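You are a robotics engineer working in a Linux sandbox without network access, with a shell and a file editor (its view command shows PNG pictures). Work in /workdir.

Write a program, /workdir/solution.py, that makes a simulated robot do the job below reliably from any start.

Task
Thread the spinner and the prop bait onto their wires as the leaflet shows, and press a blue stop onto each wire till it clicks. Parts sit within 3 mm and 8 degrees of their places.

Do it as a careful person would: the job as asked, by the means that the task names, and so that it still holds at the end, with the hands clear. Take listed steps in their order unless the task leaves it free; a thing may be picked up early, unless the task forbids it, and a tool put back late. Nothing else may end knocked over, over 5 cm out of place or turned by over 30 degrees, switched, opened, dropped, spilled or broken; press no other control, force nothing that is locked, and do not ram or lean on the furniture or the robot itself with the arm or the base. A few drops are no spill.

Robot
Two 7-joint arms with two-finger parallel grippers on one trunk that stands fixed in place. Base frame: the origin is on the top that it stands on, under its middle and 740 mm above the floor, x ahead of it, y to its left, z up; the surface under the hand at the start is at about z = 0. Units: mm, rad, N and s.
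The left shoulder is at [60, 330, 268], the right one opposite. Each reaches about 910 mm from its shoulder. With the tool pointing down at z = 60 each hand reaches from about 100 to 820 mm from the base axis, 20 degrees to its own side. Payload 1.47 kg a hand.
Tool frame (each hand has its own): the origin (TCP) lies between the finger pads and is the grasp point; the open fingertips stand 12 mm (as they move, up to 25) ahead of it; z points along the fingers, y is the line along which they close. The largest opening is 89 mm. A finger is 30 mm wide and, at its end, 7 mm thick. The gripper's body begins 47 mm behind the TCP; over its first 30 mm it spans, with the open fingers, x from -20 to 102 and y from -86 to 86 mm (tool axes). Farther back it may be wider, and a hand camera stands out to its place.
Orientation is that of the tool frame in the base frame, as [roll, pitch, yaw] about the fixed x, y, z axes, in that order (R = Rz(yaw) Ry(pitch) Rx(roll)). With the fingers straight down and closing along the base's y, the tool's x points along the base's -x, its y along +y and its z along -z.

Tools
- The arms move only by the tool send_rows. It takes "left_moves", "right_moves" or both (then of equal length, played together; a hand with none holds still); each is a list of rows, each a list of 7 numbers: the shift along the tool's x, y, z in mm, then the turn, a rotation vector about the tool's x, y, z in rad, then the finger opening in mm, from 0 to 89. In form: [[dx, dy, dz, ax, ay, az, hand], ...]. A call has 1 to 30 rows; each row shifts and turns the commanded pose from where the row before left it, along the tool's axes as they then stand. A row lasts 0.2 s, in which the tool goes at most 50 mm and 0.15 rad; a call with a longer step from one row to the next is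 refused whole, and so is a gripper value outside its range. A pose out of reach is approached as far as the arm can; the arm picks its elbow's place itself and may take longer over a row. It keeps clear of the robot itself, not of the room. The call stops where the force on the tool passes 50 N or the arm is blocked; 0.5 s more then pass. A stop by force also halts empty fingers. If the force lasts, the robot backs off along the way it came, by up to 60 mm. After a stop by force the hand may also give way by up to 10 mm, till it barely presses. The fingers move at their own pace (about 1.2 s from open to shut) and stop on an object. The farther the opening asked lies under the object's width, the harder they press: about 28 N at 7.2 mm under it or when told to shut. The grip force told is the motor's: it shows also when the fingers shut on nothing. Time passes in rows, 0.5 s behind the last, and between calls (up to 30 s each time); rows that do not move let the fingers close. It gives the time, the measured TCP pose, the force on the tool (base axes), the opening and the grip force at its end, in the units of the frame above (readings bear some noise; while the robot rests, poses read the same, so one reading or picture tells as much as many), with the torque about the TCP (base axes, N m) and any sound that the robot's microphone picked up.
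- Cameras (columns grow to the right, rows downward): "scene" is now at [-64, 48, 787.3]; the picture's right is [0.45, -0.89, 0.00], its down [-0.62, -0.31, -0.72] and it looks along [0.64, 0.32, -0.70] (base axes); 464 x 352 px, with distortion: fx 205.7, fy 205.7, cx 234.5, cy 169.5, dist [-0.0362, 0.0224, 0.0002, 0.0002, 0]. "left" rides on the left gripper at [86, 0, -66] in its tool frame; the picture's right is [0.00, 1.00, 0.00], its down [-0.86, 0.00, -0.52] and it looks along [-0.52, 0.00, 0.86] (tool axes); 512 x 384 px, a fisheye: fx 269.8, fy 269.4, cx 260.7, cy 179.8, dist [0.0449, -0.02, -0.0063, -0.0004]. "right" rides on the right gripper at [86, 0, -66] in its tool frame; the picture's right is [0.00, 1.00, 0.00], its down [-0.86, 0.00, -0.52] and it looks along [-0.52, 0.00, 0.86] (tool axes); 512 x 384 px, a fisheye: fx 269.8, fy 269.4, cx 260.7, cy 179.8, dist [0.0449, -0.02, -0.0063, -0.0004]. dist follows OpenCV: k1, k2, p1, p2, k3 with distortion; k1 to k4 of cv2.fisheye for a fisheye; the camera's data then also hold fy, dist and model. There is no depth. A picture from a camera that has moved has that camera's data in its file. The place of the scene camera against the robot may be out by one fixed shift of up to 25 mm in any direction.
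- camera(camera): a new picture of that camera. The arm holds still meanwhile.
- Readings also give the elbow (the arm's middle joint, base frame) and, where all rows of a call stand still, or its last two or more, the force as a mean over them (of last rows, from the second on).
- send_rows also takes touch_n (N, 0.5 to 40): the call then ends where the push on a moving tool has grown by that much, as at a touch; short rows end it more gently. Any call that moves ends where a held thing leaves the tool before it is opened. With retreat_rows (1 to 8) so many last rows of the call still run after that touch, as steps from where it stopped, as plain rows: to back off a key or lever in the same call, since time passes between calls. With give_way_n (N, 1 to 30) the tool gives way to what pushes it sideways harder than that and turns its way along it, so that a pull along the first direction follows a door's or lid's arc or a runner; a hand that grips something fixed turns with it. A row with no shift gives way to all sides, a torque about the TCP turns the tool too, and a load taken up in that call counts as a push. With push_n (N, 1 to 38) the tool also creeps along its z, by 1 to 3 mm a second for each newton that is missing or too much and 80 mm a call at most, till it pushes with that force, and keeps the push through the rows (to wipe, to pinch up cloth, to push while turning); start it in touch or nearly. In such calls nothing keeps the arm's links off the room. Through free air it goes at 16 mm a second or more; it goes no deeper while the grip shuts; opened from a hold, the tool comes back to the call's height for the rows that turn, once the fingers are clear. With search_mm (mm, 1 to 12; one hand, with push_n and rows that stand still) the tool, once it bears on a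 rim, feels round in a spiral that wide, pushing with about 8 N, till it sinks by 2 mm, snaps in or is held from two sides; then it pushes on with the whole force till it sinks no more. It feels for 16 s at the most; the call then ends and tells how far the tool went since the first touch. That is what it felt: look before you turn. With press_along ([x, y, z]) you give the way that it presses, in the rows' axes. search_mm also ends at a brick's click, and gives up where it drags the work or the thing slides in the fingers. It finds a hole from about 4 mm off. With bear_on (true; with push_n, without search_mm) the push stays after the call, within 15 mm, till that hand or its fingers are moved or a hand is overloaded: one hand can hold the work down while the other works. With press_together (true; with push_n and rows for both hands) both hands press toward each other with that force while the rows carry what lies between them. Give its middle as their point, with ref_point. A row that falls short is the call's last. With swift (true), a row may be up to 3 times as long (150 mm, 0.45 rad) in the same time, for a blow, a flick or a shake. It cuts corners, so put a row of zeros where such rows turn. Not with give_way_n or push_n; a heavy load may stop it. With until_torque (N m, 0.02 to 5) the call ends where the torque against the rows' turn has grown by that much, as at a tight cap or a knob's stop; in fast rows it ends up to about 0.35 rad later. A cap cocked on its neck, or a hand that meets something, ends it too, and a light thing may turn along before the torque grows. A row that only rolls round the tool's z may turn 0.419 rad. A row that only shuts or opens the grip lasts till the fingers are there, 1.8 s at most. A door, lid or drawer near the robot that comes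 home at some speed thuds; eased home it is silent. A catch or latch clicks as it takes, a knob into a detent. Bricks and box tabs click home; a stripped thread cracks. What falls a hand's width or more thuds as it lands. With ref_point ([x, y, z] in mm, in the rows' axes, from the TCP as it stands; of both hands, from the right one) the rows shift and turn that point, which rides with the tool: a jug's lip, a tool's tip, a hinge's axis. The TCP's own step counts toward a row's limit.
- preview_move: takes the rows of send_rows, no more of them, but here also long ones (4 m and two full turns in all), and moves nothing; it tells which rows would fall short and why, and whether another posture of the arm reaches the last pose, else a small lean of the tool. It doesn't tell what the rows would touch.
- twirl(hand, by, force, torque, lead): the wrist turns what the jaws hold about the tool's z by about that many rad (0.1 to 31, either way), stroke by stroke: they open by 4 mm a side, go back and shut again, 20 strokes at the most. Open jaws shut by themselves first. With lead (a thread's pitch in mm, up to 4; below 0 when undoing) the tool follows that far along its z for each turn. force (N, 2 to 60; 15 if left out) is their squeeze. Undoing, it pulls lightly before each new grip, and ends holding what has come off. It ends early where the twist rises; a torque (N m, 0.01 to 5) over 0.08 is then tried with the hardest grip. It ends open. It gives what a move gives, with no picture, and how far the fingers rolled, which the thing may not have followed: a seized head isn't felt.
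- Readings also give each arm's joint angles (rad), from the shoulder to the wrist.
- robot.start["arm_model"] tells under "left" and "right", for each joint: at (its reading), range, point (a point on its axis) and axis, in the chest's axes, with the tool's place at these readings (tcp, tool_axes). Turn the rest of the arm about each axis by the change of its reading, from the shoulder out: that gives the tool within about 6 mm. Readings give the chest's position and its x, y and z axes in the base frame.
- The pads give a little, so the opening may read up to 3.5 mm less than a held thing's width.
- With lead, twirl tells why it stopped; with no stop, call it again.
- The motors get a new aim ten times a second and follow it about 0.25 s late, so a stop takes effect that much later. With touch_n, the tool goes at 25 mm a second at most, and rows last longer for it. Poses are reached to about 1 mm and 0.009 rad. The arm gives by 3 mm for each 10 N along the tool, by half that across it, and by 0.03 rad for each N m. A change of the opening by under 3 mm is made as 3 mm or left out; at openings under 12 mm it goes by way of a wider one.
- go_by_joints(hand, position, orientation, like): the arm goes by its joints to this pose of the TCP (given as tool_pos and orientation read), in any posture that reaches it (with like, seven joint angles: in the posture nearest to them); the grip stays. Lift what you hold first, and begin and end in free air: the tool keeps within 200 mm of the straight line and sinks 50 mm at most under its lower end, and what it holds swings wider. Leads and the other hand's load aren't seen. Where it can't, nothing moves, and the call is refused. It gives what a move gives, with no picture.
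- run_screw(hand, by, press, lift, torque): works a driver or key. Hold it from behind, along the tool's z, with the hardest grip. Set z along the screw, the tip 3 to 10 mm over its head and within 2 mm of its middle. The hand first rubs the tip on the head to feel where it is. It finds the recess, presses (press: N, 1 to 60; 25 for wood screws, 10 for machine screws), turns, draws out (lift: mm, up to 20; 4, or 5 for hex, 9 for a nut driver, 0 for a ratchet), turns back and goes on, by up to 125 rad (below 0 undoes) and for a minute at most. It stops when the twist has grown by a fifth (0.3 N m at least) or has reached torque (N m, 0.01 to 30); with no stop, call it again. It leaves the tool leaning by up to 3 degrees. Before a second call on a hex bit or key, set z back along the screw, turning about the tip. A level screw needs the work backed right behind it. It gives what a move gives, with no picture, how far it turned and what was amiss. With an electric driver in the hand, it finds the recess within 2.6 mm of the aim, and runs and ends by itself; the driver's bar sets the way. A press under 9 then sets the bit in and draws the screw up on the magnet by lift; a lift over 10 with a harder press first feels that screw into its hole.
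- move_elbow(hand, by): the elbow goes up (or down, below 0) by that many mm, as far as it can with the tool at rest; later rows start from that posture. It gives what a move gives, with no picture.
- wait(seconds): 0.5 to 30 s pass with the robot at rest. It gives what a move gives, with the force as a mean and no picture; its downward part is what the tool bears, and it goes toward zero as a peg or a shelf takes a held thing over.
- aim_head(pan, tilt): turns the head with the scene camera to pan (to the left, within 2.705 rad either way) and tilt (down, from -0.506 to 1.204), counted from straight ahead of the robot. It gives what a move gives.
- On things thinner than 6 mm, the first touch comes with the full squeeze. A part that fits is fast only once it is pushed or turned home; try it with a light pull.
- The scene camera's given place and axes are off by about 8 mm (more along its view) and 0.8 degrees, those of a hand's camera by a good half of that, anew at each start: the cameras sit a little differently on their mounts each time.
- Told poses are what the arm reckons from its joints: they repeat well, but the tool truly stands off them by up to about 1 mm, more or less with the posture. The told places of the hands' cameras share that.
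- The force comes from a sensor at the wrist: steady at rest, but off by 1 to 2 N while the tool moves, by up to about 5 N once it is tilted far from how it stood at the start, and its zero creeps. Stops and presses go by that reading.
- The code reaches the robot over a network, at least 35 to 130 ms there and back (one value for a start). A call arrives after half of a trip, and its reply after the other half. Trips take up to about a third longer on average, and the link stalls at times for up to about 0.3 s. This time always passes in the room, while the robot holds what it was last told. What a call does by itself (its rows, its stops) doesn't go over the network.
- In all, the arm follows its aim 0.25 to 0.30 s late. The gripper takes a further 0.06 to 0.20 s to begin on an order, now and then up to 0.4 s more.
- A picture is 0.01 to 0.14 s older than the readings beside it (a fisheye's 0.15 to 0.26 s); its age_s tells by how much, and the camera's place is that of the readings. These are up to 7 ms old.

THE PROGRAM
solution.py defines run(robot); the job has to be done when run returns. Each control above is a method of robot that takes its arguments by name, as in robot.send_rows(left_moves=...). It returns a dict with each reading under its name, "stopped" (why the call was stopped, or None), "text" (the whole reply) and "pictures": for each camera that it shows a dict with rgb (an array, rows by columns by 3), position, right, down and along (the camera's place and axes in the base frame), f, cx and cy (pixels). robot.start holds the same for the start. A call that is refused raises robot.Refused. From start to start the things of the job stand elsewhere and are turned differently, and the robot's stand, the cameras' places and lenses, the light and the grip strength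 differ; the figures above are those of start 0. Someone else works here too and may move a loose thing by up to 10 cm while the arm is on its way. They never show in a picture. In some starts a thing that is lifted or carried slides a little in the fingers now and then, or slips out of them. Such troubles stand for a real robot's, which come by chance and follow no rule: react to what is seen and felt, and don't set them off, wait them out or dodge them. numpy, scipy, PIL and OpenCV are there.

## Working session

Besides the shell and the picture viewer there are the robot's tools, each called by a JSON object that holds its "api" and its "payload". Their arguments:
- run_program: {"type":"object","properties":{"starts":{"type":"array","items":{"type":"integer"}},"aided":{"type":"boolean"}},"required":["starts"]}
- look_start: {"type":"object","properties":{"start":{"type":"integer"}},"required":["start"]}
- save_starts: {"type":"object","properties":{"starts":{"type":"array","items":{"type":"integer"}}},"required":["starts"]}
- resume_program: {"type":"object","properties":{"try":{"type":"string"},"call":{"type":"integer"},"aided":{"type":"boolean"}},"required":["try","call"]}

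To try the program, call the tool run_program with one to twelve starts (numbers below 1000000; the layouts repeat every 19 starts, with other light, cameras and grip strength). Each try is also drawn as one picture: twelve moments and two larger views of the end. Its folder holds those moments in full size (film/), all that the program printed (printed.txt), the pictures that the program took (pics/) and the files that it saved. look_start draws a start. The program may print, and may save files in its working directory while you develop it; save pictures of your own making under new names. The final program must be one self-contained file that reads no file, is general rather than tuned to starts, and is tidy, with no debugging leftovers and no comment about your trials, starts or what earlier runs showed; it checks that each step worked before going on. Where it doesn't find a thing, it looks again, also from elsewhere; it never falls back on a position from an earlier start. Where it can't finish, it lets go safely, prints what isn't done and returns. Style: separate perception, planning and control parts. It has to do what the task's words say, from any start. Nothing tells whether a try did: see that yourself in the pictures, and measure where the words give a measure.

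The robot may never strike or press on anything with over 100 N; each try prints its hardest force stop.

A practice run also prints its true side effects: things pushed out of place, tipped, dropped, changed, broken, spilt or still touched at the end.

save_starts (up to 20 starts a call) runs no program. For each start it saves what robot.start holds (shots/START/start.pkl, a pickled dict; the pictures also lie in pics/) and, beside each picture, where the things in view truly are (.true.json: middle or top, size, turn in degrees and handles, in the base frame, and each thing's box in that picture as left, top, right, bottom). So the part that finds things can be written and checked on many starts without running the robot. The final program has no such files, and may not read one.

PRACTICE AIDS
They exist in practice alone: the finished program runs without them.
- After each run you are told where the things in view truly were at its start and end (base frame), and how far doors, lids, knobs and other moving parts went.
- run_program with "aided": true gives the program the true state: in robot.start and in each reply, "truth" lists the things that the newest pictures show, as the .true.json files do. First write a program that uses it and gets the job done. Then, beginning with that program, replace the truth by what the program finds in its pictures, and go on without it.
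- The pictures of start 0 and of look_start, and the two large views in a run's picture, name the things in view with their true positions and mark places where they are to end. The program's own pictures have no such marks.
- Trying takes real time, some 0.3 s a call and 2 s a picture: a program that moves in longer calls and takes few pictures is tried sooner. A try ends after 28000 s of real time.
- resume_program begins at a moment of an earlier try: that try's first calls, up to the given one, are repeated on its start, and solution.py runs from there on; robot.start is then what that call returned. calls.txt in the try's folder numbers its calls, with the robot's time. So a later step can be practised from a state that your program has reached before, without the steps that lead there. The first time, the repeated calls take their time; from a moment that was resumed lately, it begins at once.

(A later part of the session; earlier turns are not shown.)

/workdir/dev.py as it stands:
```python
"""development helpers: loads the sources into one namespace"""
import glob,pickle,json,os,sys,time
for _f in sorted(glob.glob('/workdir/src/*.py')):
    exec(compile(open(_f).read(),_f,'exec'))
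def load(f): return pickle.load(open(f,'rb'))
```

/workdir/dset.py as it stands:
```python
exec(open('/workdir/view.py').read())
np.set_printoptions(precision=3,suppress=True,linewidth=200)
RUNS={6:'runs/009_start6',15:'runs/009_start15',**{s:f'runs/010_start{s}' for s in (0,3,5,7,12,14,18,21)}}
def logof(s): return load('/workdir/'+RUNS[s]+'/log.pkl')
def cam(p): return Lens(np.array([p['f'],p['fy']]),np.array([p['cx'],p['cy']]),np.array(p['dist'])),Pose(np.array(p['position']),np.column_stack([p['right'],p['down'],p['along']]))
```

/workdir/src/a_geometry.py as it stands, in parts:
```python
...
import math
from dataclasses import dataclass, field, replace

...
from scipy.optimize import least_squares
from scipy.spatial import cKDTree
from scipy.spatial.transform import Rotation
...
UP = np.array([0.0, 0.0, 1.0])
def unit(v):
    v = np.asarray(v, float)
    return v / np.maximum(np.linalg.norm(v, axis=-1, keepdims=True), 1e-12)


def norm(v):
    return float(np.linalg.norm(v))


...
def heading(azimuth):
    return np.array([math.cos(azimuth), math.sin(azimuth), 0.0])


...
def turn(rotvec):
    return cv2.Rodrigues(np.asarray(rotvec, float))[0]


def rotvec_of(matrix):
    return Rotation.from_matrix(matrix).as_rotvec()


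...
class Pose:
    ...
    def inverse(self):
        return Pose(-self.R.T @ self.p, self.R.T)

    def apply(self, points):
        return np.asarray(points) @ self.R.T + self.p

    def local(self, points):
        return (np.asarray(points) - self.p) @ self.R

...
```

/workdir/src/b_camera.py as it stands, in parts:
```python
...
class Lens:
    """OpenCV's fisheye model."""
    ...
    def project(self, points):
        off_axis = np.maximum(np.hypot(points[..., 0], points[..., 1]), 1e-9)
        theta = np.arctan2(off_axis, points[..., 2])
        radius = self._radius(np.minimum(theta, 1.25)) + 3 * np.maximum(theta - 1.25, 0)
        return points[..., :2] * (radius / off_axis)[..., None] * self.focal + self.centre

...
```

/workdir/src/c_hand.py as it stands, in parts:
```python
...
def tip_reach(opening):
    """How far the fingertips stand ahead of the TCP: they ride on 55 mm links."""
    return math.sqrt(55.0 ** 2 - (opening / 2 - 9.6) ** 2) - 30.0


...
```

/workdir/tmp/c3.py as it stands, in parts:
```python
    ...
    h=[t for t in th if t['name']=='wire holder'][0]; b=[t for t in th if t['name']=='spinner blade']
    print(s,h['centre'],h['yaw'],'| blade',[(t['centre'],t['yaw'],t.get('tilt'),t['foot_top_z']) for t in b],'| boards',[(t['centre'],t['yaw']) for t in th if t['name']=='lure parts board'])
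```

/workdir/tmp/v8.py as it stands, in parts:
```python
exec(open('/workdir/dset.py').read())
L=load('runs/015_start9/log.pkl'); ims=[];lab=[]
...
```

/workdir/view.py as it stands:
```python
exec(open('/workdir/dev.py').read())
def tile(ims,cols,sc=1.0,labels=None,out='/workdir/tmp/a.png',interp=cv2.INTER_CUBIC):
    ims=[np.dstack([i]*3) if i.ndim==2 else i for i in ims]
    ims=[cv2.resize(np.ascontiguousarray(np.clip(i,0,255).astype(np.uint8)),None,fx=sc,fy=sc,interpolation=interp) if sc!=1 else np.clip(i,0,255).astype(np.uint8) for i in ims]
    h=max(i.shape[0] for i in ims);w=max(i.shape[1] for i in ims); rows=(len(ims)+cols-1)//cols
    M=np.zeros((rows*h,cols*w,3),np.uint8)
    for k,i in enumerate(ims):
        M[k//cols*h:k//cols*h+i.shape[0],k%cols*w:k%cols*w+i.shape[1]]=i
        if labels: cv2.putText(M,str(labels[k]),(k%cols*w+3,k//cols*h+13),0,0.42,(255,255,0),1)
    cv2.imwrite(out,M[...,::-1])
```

{"api": "resume_program", "payload": {"try": "015_start9", "call": 246, "aided": true}}

```text
start 9: the program ran to its end; ended at 373 s after 21 calls; force stops 0; side effects: none; picture: runs/016_start9/film.png
truly, at the start (base frame, mm): wire holder middle [586.0, 325.0, 88.0], turned -13.0 degrees; lure skirt middle [770.0, 371.0, 21.0], turned 152.0 degrees; bullet weight middle [739.0, 461.0, 26.0], turned 86.0 degrees; red bead middle [351.0, 197.0, 7.0], turned -152.0 degrees; spinner blade middle [411.0, 379.0, 6.0], turned -168.0 degrees; white bead middle [503.0, 245.0, 19.0], turned -152.0 degrees; lure propeller middle [415.0, 250.0, 26.0], turned -135.0 degrees; white bead middle [809.0, 474.0, 19.0], turned 78.0 degrees; striped lure body middle [409.0, 143.0, 24.0], turned -167.0 degrees; red bead middle [769.0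, 576.0, 7.0], turned 123.0 degrees; lure head middle [690.0, 682.0, 13.0], turned -109.0 degrees; lure propeller middle [460.0, 205.0, 26.0], turned -135.0 degrees; wire stop middle [618.0, 660.0, 7.0], turned -24.0 degrees; wire stop middle [284.0, 312.0, 7.0], turned 113.0 degrees; blue t-shirt middle [241.0, 24.0, 30.0], its own corners (two of the hem, then the upper outer ends) [[345.0, 79.0, 3.0], [204.0, 67.0, 2.0], [205.0, 47.0, 14.0], [321.0, -2.0, 1.0]], the middle of its top edge [176.0, -1.0, 5.0], 19% lying open; lure parts board middle [438.0, 226.0, 14.0], turned -135.0 degrees
truly, at the end (base frame, mm): wire holder middle [586.0, 325.0, 88.0], turned -13.0 degrees; lure skirt middle [537.0, 336.0, 61.0], turned 165.0 degrees; bullet weight middle [537.0, 336.0, 95.0], turned 45.0 degrees; red bead middle [351.0, 197.0, 7.0], turned -152.0 degrees; spinner blade middle [524.0, 340.0, 107.0], turned 164.0 degrees; white bead middle [565.0, 361.0, 21.0], turned 134.0 degrees; lure propeller middle [635.0, 315.0, 46.0], turned -141.0 degrees; white bead middle [537.0, 336.0, 130.0], turned 45.0 degrees; striped lure body middle [634.0, 314.0, 76.0], turned -102.0 degrees; red bead middle [634.0, 314.0, 107.0], turned 131.0 degrees; lure head middle [634.0, 314.0, 126.0], turned -127.0 degrees; lure propeller middle [634.0, 315.0, 145.0], turned -166.0 degrees; wire stop middle [537.0, 336.0, 162.0], turned -71.0 degrees; wire stop middle [284.0, 312.0, 7.0], turned 113.0 degrees; lure parts board middle [438.0, 226.0, 14.0], turned -135.0 degrees; lure parts board middle [698.0, 504.0, 21.0], turned -128.0 degrees
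['stopped', 'text', 'time', 'left_tool_pos', 'left_orientation', 'left_force', 'left_moment', 'left_opening', 'left_grip_force', 'left_joint angles', 'left_elbow', 'right_tool_pos', 'right_orientation', 'right_force', 'right_moment', 'right_opening', 'right_grip_force', 'right_joint angles', 'right_elbow', "left joints allow a turn about the tool's z of", 'chest position', 'chest axes', 'head pan, tilt', 'truth', 'pictures', 'arm_model']
over [-0.38  0.53  3.12] [-0.8 -0.4 -2.2] 12.1 {} []
in [-0.15  0.55 -7.01] [-1.  -0.3 -1.1] 12.1 {'stopped in row 18 (left hand)': "the force on the tool changed by as much as was asked; the commanded pose now lies on the row's line, as far along as the tool got"} ["stopped in row 18 (left hand): the force on the tool changed by as much as was asked; the commanded pose now lies on the row's line, as far along as the tool got"]
([537.0, 337.0, 163.0], 2, -69.0, [156.0, 170.0])
press0 [ 0.1   0.45 -6.99] [-0.9 -0.4  0.5] 12.1 {} []
press1 [ 0.1   0.45 -7.09] [-2.4 -0.3  2.9] 12.1 {} []
press2 [ 0.1   0.35 -7.19] [-3.5 -0.2  5.3] 12.1 {} []
([537.0, 336.0, 163.0], 2, -69.0, [155.0, 170.0])
press3 [ 0.24  0.33 -7.28] [-4.5 -0.2  7.8] 12.1 {} []
press4 [ 0.24  0.21 -7.38] [-5.7  0.   9.9] 12.1 {} []
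press5 [ 0.47  0.07 -7.46] [-6.7  0.2 12. ] 12.1 {} []
([537.0, 336.0, 162.0], 0, -70.0, [155.0, 169.0])
press6 [ 0.67  0.07 -7.56] [-6.7  0.2 11.9] 12.1 {} []
press7 [ 0.82  0.06 -7.75] [-8.   0.3 14.2] 12.1 {} []
press8 [ 0.82 -0.24 -8.85] [-7.2 -0.7 13.5] 12.1 {'heard': 'snap'} ['heard: snap']
([537.0, 336.0, 162.0], 2, -70.0, [154.0, 169.0])
press9 [ 1.23 -0.1  -9.55] [-8.9  0.2 15.6] 11.7 {} []
pull [ 1.2  -0.16 -9.59] [-0.4 -0.7 -4.4] 12.1 {} []
([537.0, 336.0, 162.0], 2, -71.0, [154.0, 169.0])
([537.0, 336.0, 162.0], 0, -71.0, [155.0, 169.0])
```

```bash
cd /workdir; ls runs | tail -2; cat runs/016*/printed.txt | cut -c1-420 | head -30
```

```text
015_start9
016_start9
['stopped', 'text', 'time', 'left_tool_pos', 'left_orientation', 'left_force', 'left_moment', 'left_opening', 'left_grip_force', 'left_joint angles', 'left_elbow', 'right_tool_pos', 'right_orientation', 'right_force', 'right_moment', 'right_opening', 'right_grip_force', 'right_joint angles', 'right_elbow', "left joints allow a turn about the tool's z of", 'chest position', 'chest axes', 'head pan, tilt', 'truth', 'pi
over [-0.38  0.53  3.12] [-0.8 -0.4 -2.2] 12.1 {} []
in [-0.15  0.55 -7.01] [-1.  -0.3 -1.1] 12.1 {'stopped in row 18 (left hand)': "the force on the tool changed by as much as was asked; the commanded pose now lies on the row's line, as far along as the tool got"} ["stopped in row 18 (left hand): the force on the tool changed by as much as was asked; the commanded pose now lies on the row's line, as far along as the tool got"]
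([537.0, 337.0, 163.0], 2, -69.0, [156.0, 170.0])
press0 [ 0.1   0.45 -6.99] [-0.9 -0.4  0.5] 12.1 {} []
press1 [ 0.1   0.45 -7.09] [-2.4 -0.3  2.9] 12.1 {} []
press2 [ 0.1   0.35 -7.19] [-3.5 -0.2  5.3] 12.1 {} []
([537.0, 336.0, 163.0], 2, -69.0, [155.0, 170.0])
press3 [ 0.24  0.33 -7.28] [-4.5 -0.2  7.8] 12.1 {} []
press4 [ 0.24  0.21 -7.38] [-5.7  0.   9.9] 12.1 {} []
press5 [ 0.47  0.07 -7.46] [-6.7  0.2 12. ] 12.1 {} []
([537.0, 336.0, 162.0], 0, -70.0, [155.0, 169.0])
press6 [ 0.67  0.07 -7.56] [-6.7  0.2 11.9] 12.1 {} []
press7 [ 0.82  0.06 -7.75] [-8.   0.3 14.2] 12.1 {} []
press8 [ 0.82 -0.24 -8.85] [-7.2 -0.7 13.5] 12.1 {'heard': 'snap'} ['heard: snap']
([537.0, 336.0, 162.0], 2, -70.0, [154.0, 169.0])
press9 [ 1.23 -0.1  -9.55] [-8.9  0.2 15.6] 11.7 {} []
pull [ 1.2  -0.16 -9.59] [-0.4 -0.7 -4.4] 12.1 {} []
([537.0, 336.0, 162.0], 2, -71.0, [154.0, 169.0])
([537.0, 336.0, 162.0], 0, -71.0, [155.0, 169.0])
```

```bash
cd /workdir; cat > tmp/cal1.py <<'E'
exec(open('/workdir/dset.py').read())
def toolpose(r): return Pose(np.array(r['left_tool_pos']),Rotation.from_euler('xyz',r['left_orientation']).as_matrix())
out={}
for s in RUNS:
    L=logof(s); obs=[]
    M=[toolpose(e['reading']).inverse()@cam(e['pic'])[1] for e in L]
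    mp=np.mean([m.p for m in M],0); mr=Rotation.from_matrix([m.R for m in M]).mean().as_matrix()
    for e in L[3:]:
        l,P=cam(e['pic']); im=e['pic']['rgb'].astype(float)
        for t in e['truth']:
            if t['name'] not in('red bead','wire stop') or t['tilt']>5: continue
            c=np.array(t['centre']); c[2]=t['foot_top_z'][0]+7; loc=P.local(c)
            if loc[2]<0.65*norm(loc): continue
            uv=l.project(loc); rad=7.5*270/norm(loc); n=int(rad+8+1800/norm(loc))
            x,y=np.round(uv).astype(int)
            if x<n or y<n or x+n>=512 or y+n>=384: continue
            w=im[y-n:y+n+1,x-n:x+n+1]; w=w/np.median(w.reshape(-1,3),0)
            f=(w[...,0]-w[...,1])/(w.sum(-1)+.3) if t['name']=='red bead' else (w[...,2]-w[...,0])/(w.sum(-1)+.3)
            f=cv2.resize(f,None,fx=4,fy=4,interpolation=cv2.INTER_CUBIC); m=ndimage.binary_fill_holes(f>0.42*np.percentile(f,99)); lab,k=ndimage.label(m)
            if not k or np.percentile(f,99)<0.2: continue
            i=np.argmax(np.bincount(lab.ravel())[1:])+1; yy,xx=np.nonzero(lab==i); area=len(xx)/16/(math.pi*rad*rad)
            ev=np.linalg.eigvalsh(np.cov(xx,yy))
            if not 0.55<area<1.3 or ev[1]/ev[0]>1.5: continue
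            obs.append((P,np.array([(xx.mean()+.5)/4-.5+x-n,(yy.mean()+.5)/4-.5+y-n]),(t['name'],tuple(c)),norm(loc)))
    keys=sorted({o[2] for o in obs})
    def res(x,fs=True):
        D=Pose(x[:3],turn(x[3:6]/1000)); ll=Lens(l.focal*(1+x[6]/1000),l.centre,l.dist); X=x[7:].reshape(-1,3)
        r=[(ll.project((o[0]@D).local(np.array(o[2][1])+X[keys.index(o[2])]))-o[1])/math.hypot(.15,.3*270/o[3]) for o in obs]
        return np.concatenate([np.ravel(r),(X/[.5,.5,.3]).ravel(),[x[6]/(10 if fs else .01)]])
    for fs in (True,False):
        f=least_squares(res,np.zeros(7+3*len(keys)),loss='soft_l1',args=(fs,)); sd=np.sqrt(np.diag(np.linalg.inv(f.jac.T@f.jac)))
        print(s,len(obs),np.round(f.x[:7],1),'sd',np.round(sd[:7],1),'mad',np.median(np.abs(f.fun[:2*len(obs)])).round(2), '' if fs else (mp,rotvec_of(mr)))
    out[s]=(f.x[:6],mp,mr)
pickle.dump(out,open('/workdir/tmp/mounts.pkl','wb'))
E
python3 tmp/cal1.py
```

```text
6 47 [  0.3   3.5  10.   -1.    6.4 -12.   -4.3] sd [0.3 0.4 0.9 1.3 1.1 0.7 2.9] mad 1.08 
6 47 [  0.5   3.5   8.7  -1.    5.6 -11.9  -0. ] sd [0.3 0.3 0.4 1.2 0.9 0.7 0. ] mad 1.21 (array([ 86.693,   0.295, -66.588]), array([-0.426, -0.426,  1.527]))
15 50 [ 1.9 -2.2  4.  -3.3  4.7  0.4 -0.2] sd [0.4 0.4 0.8 1.1 1.2 0.8 2.3] mad 1.18 
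15 50 [ 1.9 -2.2  3.9 -3.3  4.7  0.4 -0. ] sd [0.4 0.4 0.3 1.1 1.2 0.8 0. ] mad 1.18 (array([ 86.618,  -0.238, -66.782]), array([-0.426, -0.426,  1.528]))
0 52 [ 0.4 -1.  -2.3 -2.  -5.3 -0.3 -4.1] sd [0.3 0.3 0.8 1.1 1.  0.6 2.4] mad 0.92 
0 52 [ 0.5 -1.3 -3.5 -3.2 -5.9 -0.4 -0. ] sd [0.3 0.3 0.3 0.9 0.9 0.6 0. ] mad 0.9 (array([ 86.793,  -0.371, -66.735]), array([-0.426, -0.426,  1.528]))
3 42 [ 0.3  1.4 -1.6 -3.7 -2.3  6.   0.3] sd [0.3 0.4 0.7 1.  0.8 0.7 1.7] mad 1.12 
3 42 [ 0.3  1.4 -1.5 -3.7 -2.3  6.   0. ] sd [0.3 0.4 0.3 1.  0.8 0.6 0. ] mad 1.1 (array([ 86.624,  -0.157, -66.629]), array([-0.426, -0.426,  1.528]))
5 38 [ -3.9  -1.8 -12.3   2.3   2.2  -2.   -4.1] sd [0.4 0.5 0.9 1.6 1.  0.7 2.2] mad 0.92 
5 38 [ -3.6  -2.1 -13.9   0.8   1.2  -1.8  -0. ] sd [0.4 0.4 0.4 1.4 0.9 0.7 0. ] mad 1.09 (array([ 85.423,  -0.101, -63.638]), array([-0.426, -0.425,  1.528]))
7 47 [ 3.6  2.6  3.2  0.8 -0.7  1.6 -4.7] sd [0.3 0.3 0.7 1.  0.9 0.7 2. ] mad 0.85 
7 47 [ 3.8  2.4  1.9 -0.1 -1.6  1.5 -0. ] sd [0.3 0.3 0.3 1.  0.9 0.7 0. ] mad 1.05 (array([ 86.842,  -0.039, -66.417]), array([-0.424, -0.427,  1.528]))
12 39 [-3.4  0.2  5.3 11.1 11.  -3.8 -5.9] sd [0.4 0.4 0.7 1.2 1.3 0.8 2.4] mad 0.74 
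12 39 [-2.9 -0.1  3.8  9.6  8.8 -3.7 -0. ] sd [0.4 0.4 0.3 1.  1.  0.8 0. ] mad 0.84 (array([ 86.985,  -0.338, -66.657]), array([-0.425, -0.426,  1.529]))
14 48 [-0.5  1.7  2.6 -4.1  0.9  1.  -5. ] sd [0.3 0.3 0.7 1.1 0.9 0.7 1.9] mad 1.07 
14 48 [-0.5  1.6  1.  -4.9  0.6  0.9 -0. ] sd [0.3 0.3 0.3 1.  1.  0.7 0. ] mad 1.04 (array([ 86.585,  -0.148, -66.617]), array([-0.427, -0.425,  1.529]))
18 53 [-2.1  2.2  6.  -2.  14.2  2.1 -4. ] sd [0.3 0.3 0.6 1.  0.9 0.6 1.8] mad 0.82 
18 53 [-1.9  2.2  4.7 -2.4 13.2  2.2 -0. ] sd [0.3 0.3 0.3 1.1 0.8 0.6 0. ] mad 0.95 (array([ 86.731,   0.345, -66.682]), array([-0.425, -0.428,  1.529]))
21 44 [-6.4  1.8 -5.5  7.8 -7.4  8.1  0.6] sd [0.4 0.4 0.8 1.2 0.9 0.7 2.1] mad 0.9 
21 44 [-6.5  1.8 -5.3  7.9 -7.4  8.2  0. ] sd [0.3 0.4 0.3 1.2 0.9 0.7 0. ] mad 0.93 (array([ 87.087,   0.181, -66.468]), array([-0.425, -0.427,  1.529]))
```

```bash
cd /workdir; cat > tmp/cal2.py <<'E'
exec(open('/workdir/dset.py').read())
MO=load('/workdir/tmp/mounts.pkl')
def mount0():
    c,s=math.cos(0.544),math.sin(0.544)
    return Pose(np.array([86.7,0,-66.65]),np.array([[0,1,0],[-c,0,-s],[-s,0,c]]).T)
print(rotvec_of(mount0().R))
def edges(op,m):
    a,b,c,d,xe,e,f=m; y=op/2; t=tip_reach(op)
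    E=[((10,y,t-a),(-11,y,t-a),8),((-15+b,y,t-4),(-15+b,y,t-30),8),((15,y+6,t-c),(15,y+3,t-c),3),((15,y+d,t-9),(15,y+d,t-2),4)]
    if op<60: E+=[((xe,y+13.5,t-e),(xe,y+11,t-e),2),((xe,y+f,t-26),(xe,y+f,t-17),4)]
    P=[];T=[];I=[]
    for s in (1,-1):
        for i,(p,q,n) in enumerate(E):
            p,q=np.array(p)*[1,s,1],np.array(q)*[1,s,1]
            P+=list(np.linspace(p,q,n)); T+=[unit(q-p)*s]*n; I+=[i]*n
    return np.array(P),np.array(T),np.array(I)
def proj(l,C,P,T):
    u=l.project(C.local(P)); t=unit(l.project(C.local(P+T*.1))-u); return u,np.stack([-t[:,1],t[:,0]],1)
def measure(g,u,n,reach):
    s=np.arange(-reach-1,reach+1.01,.25); xy=(u[:,None]+s[None,:,None]*n[:,None]).astype(np.float32)
    pr=cv2.remap(g,xy[...,0],xy[...,1],cv2.INTER_CUBIC); d=ndimage.gaussian_filter1d(pr,2,axis=1,order=1)[:,4:-4]
    k=np.clip(d.argmax(1),1,d.shape[1]-2); i=np.arange(len(k)); a,b,c=d[i,k-1],d[i,k],d[i,k+1]
    return s[4:-4][k]+.25*np.clip((a-c)/(2*(a-2*b+c)-1e-9),-1,1),b*4
m=np.array([1,1,0,7.5,13,14,15.]); X={s:MO[s][0].copy() for s in RUNS}; D={s:logof(s)[:3] for s in RUNS}
for it,reach in enumerate((4,2.5,2)):
    obs=[]
    for s in RUNS:
        for e in D[s]:
            l,_=cam(e['pic']); op=e['reading']['left_opening']; P,T,I=edges(op,m); C=mount0()@Pose(X[s][:3],turn(X[s][3:]/1000)); u,n=proj(l,C,P,T)
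            g=e['pic']['rgb'].astype(np.float32).mean(2); off,w=measure(g,u,n,reach); obs.append((s,op,u+n*off[:,None],n,w>8,I))
    def res(x,prior=True):
        mm=x[:7]; XX=dict(zip(RUNS,x[7:].reshape(-1,6))); r=[]
        for s,op,q,n,ok,I in obs:
            P,T,_=edges(op,mm); C=mount0()@Pose(XX[s][:3],turn(XX[s][3:]/1000)); r.append(((l.project(C.local(P))-q)*n).sum(1)[ok]/0.3)
        return np.concatenate(r+[(XX[s]-MO[s][0])/[.4,.4,.5,1.2,1.2,.8] for s in RUNS]+[(mm-[1,1,0,7.5,13,14,15.])/3])
    f=least_squares(res,np.concatenate([m]+[X[s] for s in RUNS]),loss='soft_l1'); m=f.x[:7]; X=dict(zip(RUNS,f.x[7:].reshape(-1,6)))
    print(m,np.median(np.abs(f.fun))*.3)
for s in RUNS:
    def r1(x):
        C=mount0()@Pose(x[:3],turn(x[3:]/1000))
        return np.concatenate([((l.project(C.local(edges(op,m)[0]))-q)*n).sum(1)[ok]/0.3 for s2,op,q,n,ok,I in obs if s2==s]+[x/[4,4,7,8,8,8]])
    f=least_squares(r1,X[s],loss='soft_l1'); print(s,'joint-BA',np.round(X[s]-MO[s][0],1),'fingers-joint',np.round(f.x-X[s],1))
R=[[],[],[],[],[],[]]
for op0 in (89,55,25):
  R=[[] for _ in range(6)]
  for s,op,q,n,ok,I in obs:
    if abs(op-op0)>2: continue
    C=mount0()@Pose(X[s][:3],turn(X[s][3:]/1000)); r=((l.project(C.local(edges(op,m)[0]))-q)*n).sum(1)
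    for i in range(6): R[i]+=list(r[ok&(I==i)])
  print(op0,[ (round(float(np.median(r)),2),round(float(np.median(np.abs(r-np.median(r)))),2)) for r in R if r])
pickle.dump(X,open('/workdir/tmp/mounts2.pkl','wb'))
E
python3 tmp/cal2.py
```

```text
[-0.426 -0.426  1.528]
[ 1.682 -0.008  2.304  6.96  18.62  22.417 11.532] 0.15395383940094934
[ 1.705 -0.011  2.352  6.96  20.027 23.883 10.262] 0.14599333200173037
[ 1.704  0.007  2.336  6.963 21.122 25.055  9.338] 0.14735503328346572
6 joint-BA [ 0.3  0.4 -0.1 -1.2 -0.3  0.1] fingers-joint [ 0.2 -0.4  0.1 -4.3 -1.7  0.4]
15 joint-BA [-0.6  0.6 -0.1 -1.   0.6 -0.3] fingers-joint [-0.3 -0.4  0.1 -3.6  2.3 -0.8]
0 joint-BA [-0.3  0.4  0.4 -0.3  0.6  0.6] fingers-joint [-0.2  0.  -0.   0.2  2.  -0.1]
3 joint-BA [-0.7 -0.3  0.1 -0.4 -0.3 -0.2] fingers-joint [-0.1 -0.7  0.2 -6.1  0.7 -0.5]
5 joint-BA [-0.2 -0.6  4.  -1.3  0.4  1.3] fingers-joint [ -0.1  -1.7   0.6 -15.    1.    0.3]
7 joint-BA [-0.3  0.2 -0.1 -1.   0.3 -1.5] fingers-joint [-0.4 -0.6  0.2 -5.4  2.8 -1.1]
12 joint-BA [-0.6  0.2  0.5 -1.3  0.3  0.2] fingers-joint [-0.2 -1.   0.4 -9.5  1.5 -0.3]
14 joint-BA [-0.1 -0.1 -0.3 -1.7  0.4  1.8] fingers-joint [ -0.   -1.2   0.4 -11.2   0.4   0.6]
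18 joint-BA [ 0.5  0.7  0.7 -0.5  0.2  1.6] fingers-joint [ 0.2 -0.1  0.1 -1.4 -1.3  0.7]
21 joint-BA [-0.6  0.1  0.1 -1.3 -0.7 -1.9] fingers-joint [-0.1 -0.9  0.3 -8.5  0.8 -0.7]
89 [(-0.01, 0.09), (-0.1, 0.11), (0.32, 0.11), (0.03, 0.26)]
55 [(-0.03, 0.11), (0.07, 0.1), (-0.07, 0.11), (-0.03, 0.18), (-0.02, 1.17), (-0.87, 0.71)]
25 [(0.13, 0.15), (0.23, 0.14), (-0.28, 0.15), (-0.09, 0.16), (0.31, 0.76), (0.11, 0.35)]
```

```bash
cd /workdir; sed -i 's/((xe,y+13.5,t-e),(xe,y+11,t-e),2),((xe,y+f,t-26),(xe,y+f,t-17),4)/((xe,y+10.5,t-e),(xe,y+9,t-e),2),((xe,y+f,t-27),(xe,y+f,t-20),4)/; s/m=np.array(\[1,1,0,7.5,13,14,15.\])/m=np.array([1.7,0,2.3,7,13,17,11.5])/; s/(mm-\[1,1,0,7.5,13,14,15.\])\/3/(mm-[1,1,0,7.5,13,17,12.])\/[3,3,3,3,.3,3,3]/' tmp/cal2.py; python3 tmp/cal2.py
cat > tmp/v9.py <<'E'
exec(open('/workdir/dset.py').read())
MO=load('/workdir/tmp/mounts2.pkl'); ims=[]
for s in (0,14,21,18):
    L=logof(s); D=Pose(MO[s][:3],turn(MO[s][3:]/1000))
    th={(t['name'],tuple(t['centre'])):t for e in L for t in e['truth']}
    for t in th.values():
        if 'board' in t['name'] and 'lure' in t['name'] or t['name']=='wire holder':
            h=heading(math.radians(t['yaw'])); n=np.cross(UP,h); c=np.array(t['centre'])*[1,1,0]+UP*(14 if 'holder' in t['name'] else 12)
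            if 'holder' not in t['name']: h,n=n,-h
            g=np.stack(np.meshgrid(np.arange(-135,135,.5),np.arange(72,-72,-.5)),-1); X=c+g[...,:1]*h+g[...,1:]*n; st=[]
            for e in L:
                if e['tag'][0]!='survey': continue
                l,P=cam(e['pic']); loc=(P@D).local(X); uv=l.project(loc).astype(np.float32); im=cv2.remap(e['pic']['rgb'],uv[...,0],uv[...,1],cv2.INTER_CUBIC).astype(float)
                bad=(loc[...,2]<0.7*np.linalg.norm(loc,axis=-1))|(uv[...,1]<1)|(uv[...,1]>290)|((uv[...,1]>205)&(np.abs(uv[...,0]-260)<45)); im[bad]=np.nan; st.append(im)
            ims.append(np.nan_to_num(np.nanmedian(st,0)))
            print(s,t['name'],t['size'])
tile(ims,3)
E
python3 tmp/v9.py 2>/dev/null
```

```text
[-0.426 -0.426  1.528]
[ 1.692 -0.027  2.367  6.957  7.187 11.502 13.856] 0.14695400405653192
[ 1.719  0.014  2.336  6.97   7.041 11.117 13.948] 0.1439435603085417
[ 1.72   0.023  2.331  6.972  7.071 11.112 13.937] 0.14792343771025696
6 joint-BA [ 0.3  0.4 -0.1 -1.1  0.1  0.1] fingers-joint [ 0.1 -0.4  0.1 -3.8 -0.4  0.1]
15 joint-BA [-0.6  0.6 -0.2 -0.9  0.6 -0.2] fingers-joint [-0.2 -0.3  0.1 -2.9  1.8 -0.6]
0 joint-BA [-0.4  0.4  0.3 -0.4  1.2  0.5] fingers-joint [-0.3 -0.1  0.  -0.7  2.7 -0.4]
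3 joint-BA [-0.7 -0.3  0.1 -0.7  0.2 -0.4] fingers-joint [-0.2 -0.9  0.3 -8.2  1.8 -0.9]
5 joint-BA [-0.4 -0.5  3.9 -0.4  1.7  1.5] fingers-joint [ -0.3  -1.2   0.5 -10.4   2.1   0. ]
7 joint-BA [-0.4  0.2 -0.1 -0.9  0.7 -1.5] fingers-joint [-0.3 -0.5  0.2 -4.7  2.4 -1. ]
12 joint-BA [-0.8  0.1  0.6 -1.8  1.5  0.2] fingers-joint [ -0.3  -1.    0.4 -10.2   2.2  -0.7]
14 joint-BA [-0.2  0.  -0.3 -1.3  1.1  1.7] fingers-joint [-0.2 -0.9  0.3 -8.7  1.5  0.3]
18 joint-BA [ 0.5  0.6  0.6 -0.8  0.2  1.4] fingers-joint [ 0.1 -0.3  0.1 -2.9 -1.   0.7]
21 joint-BA [-0.8  0.2  0.  -0.9  0.3 -1.9] fingers-joint [-0.3 -0.7  0.3 -6.6  2.4 -1. ]
89 [(0.0, 0.09), (-0.09, 0.12), (0.34, 0.14), (0.01, 0.23)]
55 [(-0.04, 0.12), (0.08, 0.12), (-0.06, 0.1), (-0.02, 0.16), (-0.23, 0.69), (0.02, 0.12)]
25 [(0.13, 0.14), (0.24, 0.14), (-0.29, 0.16), (-0.07, 0.16), (0.1, 0.23), (-0.01, 0.14)]
0 wire holder [180.0, 80.0, 176.0]
0 lure parts board [125.0, 250.0, 42.0]
0 lure parts board [125.0, 250.0, 28.0]
14 wire holder [180.0, 80.0, 176.0]
14 lure parts board [125.0, 250.0, 42.0]
14 lure parts board [125.0, 250.0, 28.0]
21 wire holder [180.0, 80.0, 176.0]
21 lure parts board [125.0, 250.0, 42.0]
21 lure parts board [125.0, 250.0, 28.0]
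18 wire holder [180.0, 80.0, 176.0]
18 lure parts board [125.0, 250.0, 42.0]
18 lure parts board [125.0, 250.0, 28.0]
```

View /workdir/tmp/a.png

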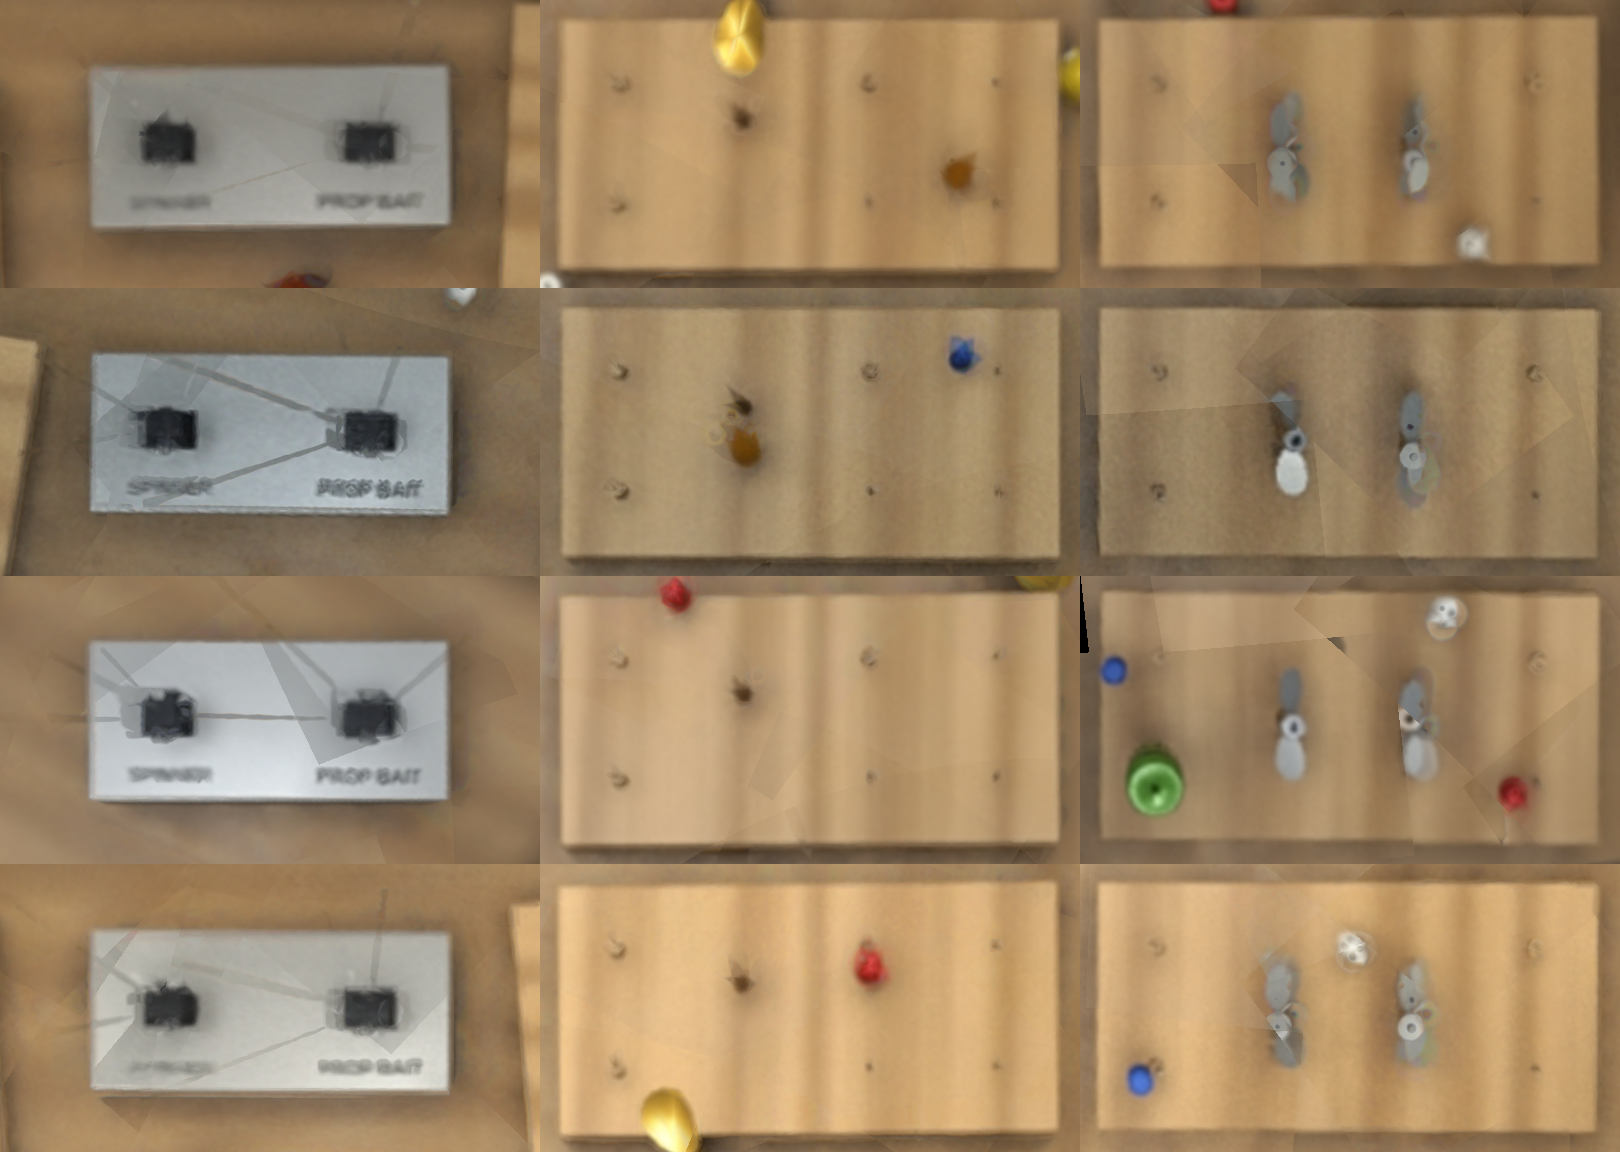

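```bash
cd /workdir; cat > src/c_hand.py <<'E'

# ======================================================================================
# Models of the hand and of the things
# ======================================================================================

CAMERA_PITCH = 0.544
CAMERA_MOUNT = Pose(np.array([86.7, 0.0, -66.65]),
                    turn([0.0, -CAMERA_PITCH, 0.0]) @ turn([0.0, 0.0, math.pi / 2]))
PAD_HALF_WIDTH = 15.0


def tip_reach(opening):
    """How far the fingertips stand ahead of the TCP: they ride on 55 mm links."""
    return math.sqrt(55.0 ** 2 - (opening / 2 - 9.6) ** 2) - 30.0


def finger_boxes(opening):
    """Both fingers with their links, as (low corner, high corner) in the tool frame."""
    y, tip = opening / 2, tip_reach(opening)
    side = [((-15, y, tip - 40), (15, y + 7, tip - 0.7)),
            ((-9, y, tip - 40), (9, y + 14, tip - 11)),
            ((-13, y, tip - 58), (13, y + 30, tip - 38)),
            ((-13, 0, -75), (13, min(y + 53, 86), tip - 56))]
    mirrored = [((lo[0], -hi[1], lo[2]), (hi[0], -lo[1], hi[2])) for lo, hi in side]
    return np.array(side + mirrored, float)


def finger_outline(opening):
    """Points on the fingers' outline as the hand's camera sees it, and the outline's directions there."""
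    y, tip = opening / 2, tip_reach(opening)
    lines = [((10, y, tip - 1.7), (-11, y, tip - 1.7), 8), ((-15, y, tip - 4), (-15, y, tip - 30), 8),
             ((15, y + 6, tip - 2.3), (15, y + 3, tip - 2.3), 3), ((15, y + 7, tip - 9), (15, y + 7, tip - 2), 4)]
    if opening < 60:
        lines.append(((7, y + 14, tip - 27), (7, y + 14, tip - 20), 4))
    points, directions = [], []
    for side, (a, b, count) in itertools.product((1, -1), lines):
        a, b = np.multiply(a, [1, side, 1]), np.multiply(b, [1, side, 1])
        points.append(np.linspace(a, b, count))
        directions.append(np.tile(unit(b - a) * side, (count, 1)))
    return np.vstack(points), np.vstack(directions)


PALM_BOXES = np.array([((-22, -56, -77), (22, 56, -47)),
                       ((-38, -56, -185), (40, 56, -77)),
                       ((-58, -24, -119), (-30, 24, -78)),
                       ((40, -8, -125), (80, 8, -85)),
                       ((70, -18, -102), (112, 18, -62))], float)


def box_corners(boxes):
    pick = np.array(list(itertools.product((0, 1), repeat=3)))
    return boxes[:, pick, np.arange(3)]


def box_distance(points, boxes):
    """Each point's signed distance from the nearest box."""
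    out = np.abs(points[..., None, :] - boxes.mean(1)) - (boxes[:, 1] - boxes[:, 0]) / 2
    return (np.linalg.norm(np.maximum(out, 0), axis=-1) + np.minimum(out.max(-1), 0)).min(-1)
E
cat > src/d_things.py <<'E'


def lathe(*profile, around=18):
    """Points on a body of revolution about z, from (height, radius) pairs."""
    a = np.linspace(0, 2 * math.pi, around, endpoint=False)
    return np.vstack([np.column_stack([r * np.cos(a), r * np.sin(a), np.full(around, z)]) for z, r in profile])


def leaf(root, tip, width, twist=0.0, taper=0.0, bulge=0.0):
    """Points on an oval blade from its root to its tip."""
    along = (np.array(tip, float) - root) / 2
    across = turn(unit(along) * twist) @ [0.0, width / 2, 0.0]
    normal = unit(np.cross(along, across))
    a = np.linspace(0, 2 * math.pi, 24, endpoint=False)[:, None]
    rim = np.cos(a) * along + np.sin(a) * (1 + taper * np.cos(a)) * across
    return np.vstack([rim, 0.6 * rim[::2] + bulge * normal]) + root + along


@dataclass(frozen=True, eq=False)
class Kind:
    """A kind of part. Its frame has z along the bore, upward as threaded, with the origin at the foot."""
    name: str
    colour: str
    pieces: tuple               # convex pieces in the part's colour
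    height: float
    grip_height: float
    grip_width: float
    dark_piece: np.ndarray = None
    mouths: tuple = (1, -1)     # the ends at which the bore can be seen: top, foot
    either_way_up: bool = False
    yaw_period: float = 0.0     # 0 where the turn about the bore cannot be seen
    winged: bool = False        # the jaws must close across the part's x
    rest_tilt: float = 0.0      # about the part's y, when it stands on a flat top

    @cached_property
    def outline(self):
        return np.vstack(self.pieces + (() if self.dark_piece is None else (self.dark_piece,)))

    @cached_property
    def middle(self):
        return (self.outline.min(0) + self.outline.max(0)) / 2

    @cached_property
    def radius(self):
        return float(np.linalg.norm(self.outline - self.middle, axis=1).max())

    @cached_property
    def skin(self):
        """Points about 2 mm apart all over the part."""
        points = [self.outline]
        for piece in self.pieces + (() if self.dark_piece is None else (self.dark_piece,)):
            corners = piece[ConvexHull(piece, qhull_options="QJ").simplices]
            shares = np.random.default_rng(0).dirichlet(np.ones(3), 40)
            points.append((shares @ corners).reshape(-1, 3))
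        points = np.vstack(points)
        return points[np.unique(np.round(points / 1.8), axis=0, return_index=True)[1]]


def bead(name, colour, radius):
    shape = lathe(*[(7 + z, radius * math.sqrt(1 - (z / 9.4) ** 2)) for z in (-7, -5, -2.6, 0, 2.6, 5, 7)])
    return Kind(name, colour, (shape,), 14, 7, 14.2, either_way_up=True)


HUB = lathe((0, 5.5), (12, 5.5))
RED_BEAD = bead("red bead", "red", 7.1)
WHITE_BEAD = bead("white bead", "plain", 7.5)
STOP = Kind("stop", "blue", (lathe((0, 5.9), (11.5, 5.9), (13.2, 5.3), (14, 4.2)),), 14, 7, 12.1, mouths=(-1,))
BULLET = Kind("bullet weight", "brass", (lathe((0, 6.8), (2, 7.2), (14, 7.2), (21, 6.4), (27, 4.9)),), 27, 12, 14)
HEAD = Kind("head", "yellow", (lathe((0, 11.2), (2, 12.4), (12, 12.5), (17, 11.2), (21.5, 8.8), (25, 5.5)),),
            25, 10, 25.2, yaw_period=math.pi)
BODY = Kind("striped body", "green",
            (lathe((0, 5.5), (8, 8.3), (19, 11.2), (30, 12.5), (42, 12.5), (47, 11.6), (48, 10.3)),), 48, 32, 24.2)
SKIRT = Kind("skirt", "orange", (lathe((0, 12.3), (12, 11.8), (22, 10.0), (30, 7.6)),), 42, 36, 14.4,
             dark_piece=lathe((30, 6.3), (42, 6.3)), mouths=())
BLADE = Kind("spinner blade", "brass", (HUB, leaf((5.5, 0, 10), (34, 0, -17.5), 24, taper=0.18, bulge=1.5)),
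             12, 6, 10.5, yaw_period=2 * math.pi, winged=True, rest_tilt=-0.40)
PROPELLER = Kind("propeller", "plain", (HUB,) + tuple(leaf((5 * s, 0, 6), (27.3 * s, 0, 6), 13.5, 0.55 * s * s, 0.1)
                                                    for s in (1, -1)),
                 12, 6, 10.5, either_way_up=True, yaw_period=math.pi, winged=True)
KINDS = (RED_BEAD, WHITE_BEAD, STOP, BULLET, HEAD, BODY, SKIRT, BLADE, PROPELLER)
E
sed -i 's/^from dataclasses import dataclass, field, replace/from dataclasses import dataclass, field, replace\nfrom functools import cached_property/; s/^from scipy.spatial import cKDTree/from scipy.spatial import ConvexHull, cKDTree/' src/a_geometry.py
cat >> dset.py <<'E'
MO=load('/workdir/tmp/mounts2.pkl')
def delta(s): return Pose(MO[s][:3],turn(MO[s][3:]/1000))
NAMES={'red bead':RED_BEAD,'white bead':WHITE_BEAD,'wire stop':STOP,'bullet weight':BULLET,'lure head':HEAD,'striped lure body':BODY,'lure skirt':SKIRT,'spinner blade':BLADE,'lure propeller':PROPELLER}
def true_pose(t):
    k=NAMES[t['name']]; R=turn(UP*math.radians(t['yaw']))
    if k is BLADE: R=R@turn([0,-math.radians(t['tilt']),0])
    c=np.array(t['centre'])
    if t['tilt']==0: c[2]=t['foot_top_z'][0]+k.height/2
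    return Pose(c-R@k.middle,R)
E
echo 'CAMERA_PLACE=CAMERA_MOUNT.p' >> dev.py
cat > tmp/v10.py <<'E'
exec(open('/workdir/dset.py').read())
print(rotvec_of(CAMERA_MOUNT.R))
ims=[];lab=[]
for s in map(int,sys.argv[1:]):
    for e in logof(s):
      if e['tag'][0]=='near':
        t=min([t for t in e['truth'] if t['name']==e['tag'][1]],key=lambda t:norm(np.array(t['centre'])-e['tag'][2]))
        k=NAMES[t['name']]; T=true_pose(t); l,P=cam(e['pic']); P=P@delta(s); c=np.round(l.project(P.local(T.apply(k.middle))))
        im=cv2.resize(cv2.getRectSubPix(e['pic']['rgb'],(87,87),tuple(c)),None,fx=3,fy=3,interpolation=cv2.INTER_CUBIC)
        for pc in k.pieces+((k.dark_piece,) if k.dark_piece is not None else ()):
            uv=(l.project(P.local(T.apply(pc)))-c+43.5)*3-.5
            cv2.polylines(im,[(cv2.convexHull(uv.astype(np.float32))*16).astype(np.int32)],True,(0,255,255),1,cv2.LINE_AA,4)
        ims.append(im); lab.append(f"{s} {t['name']}")
tile(ims[:24],6,1,lab)
E
python3 tmp/v10.py 14 21
```

```text
[-0.426 -0.426  1.528]
```

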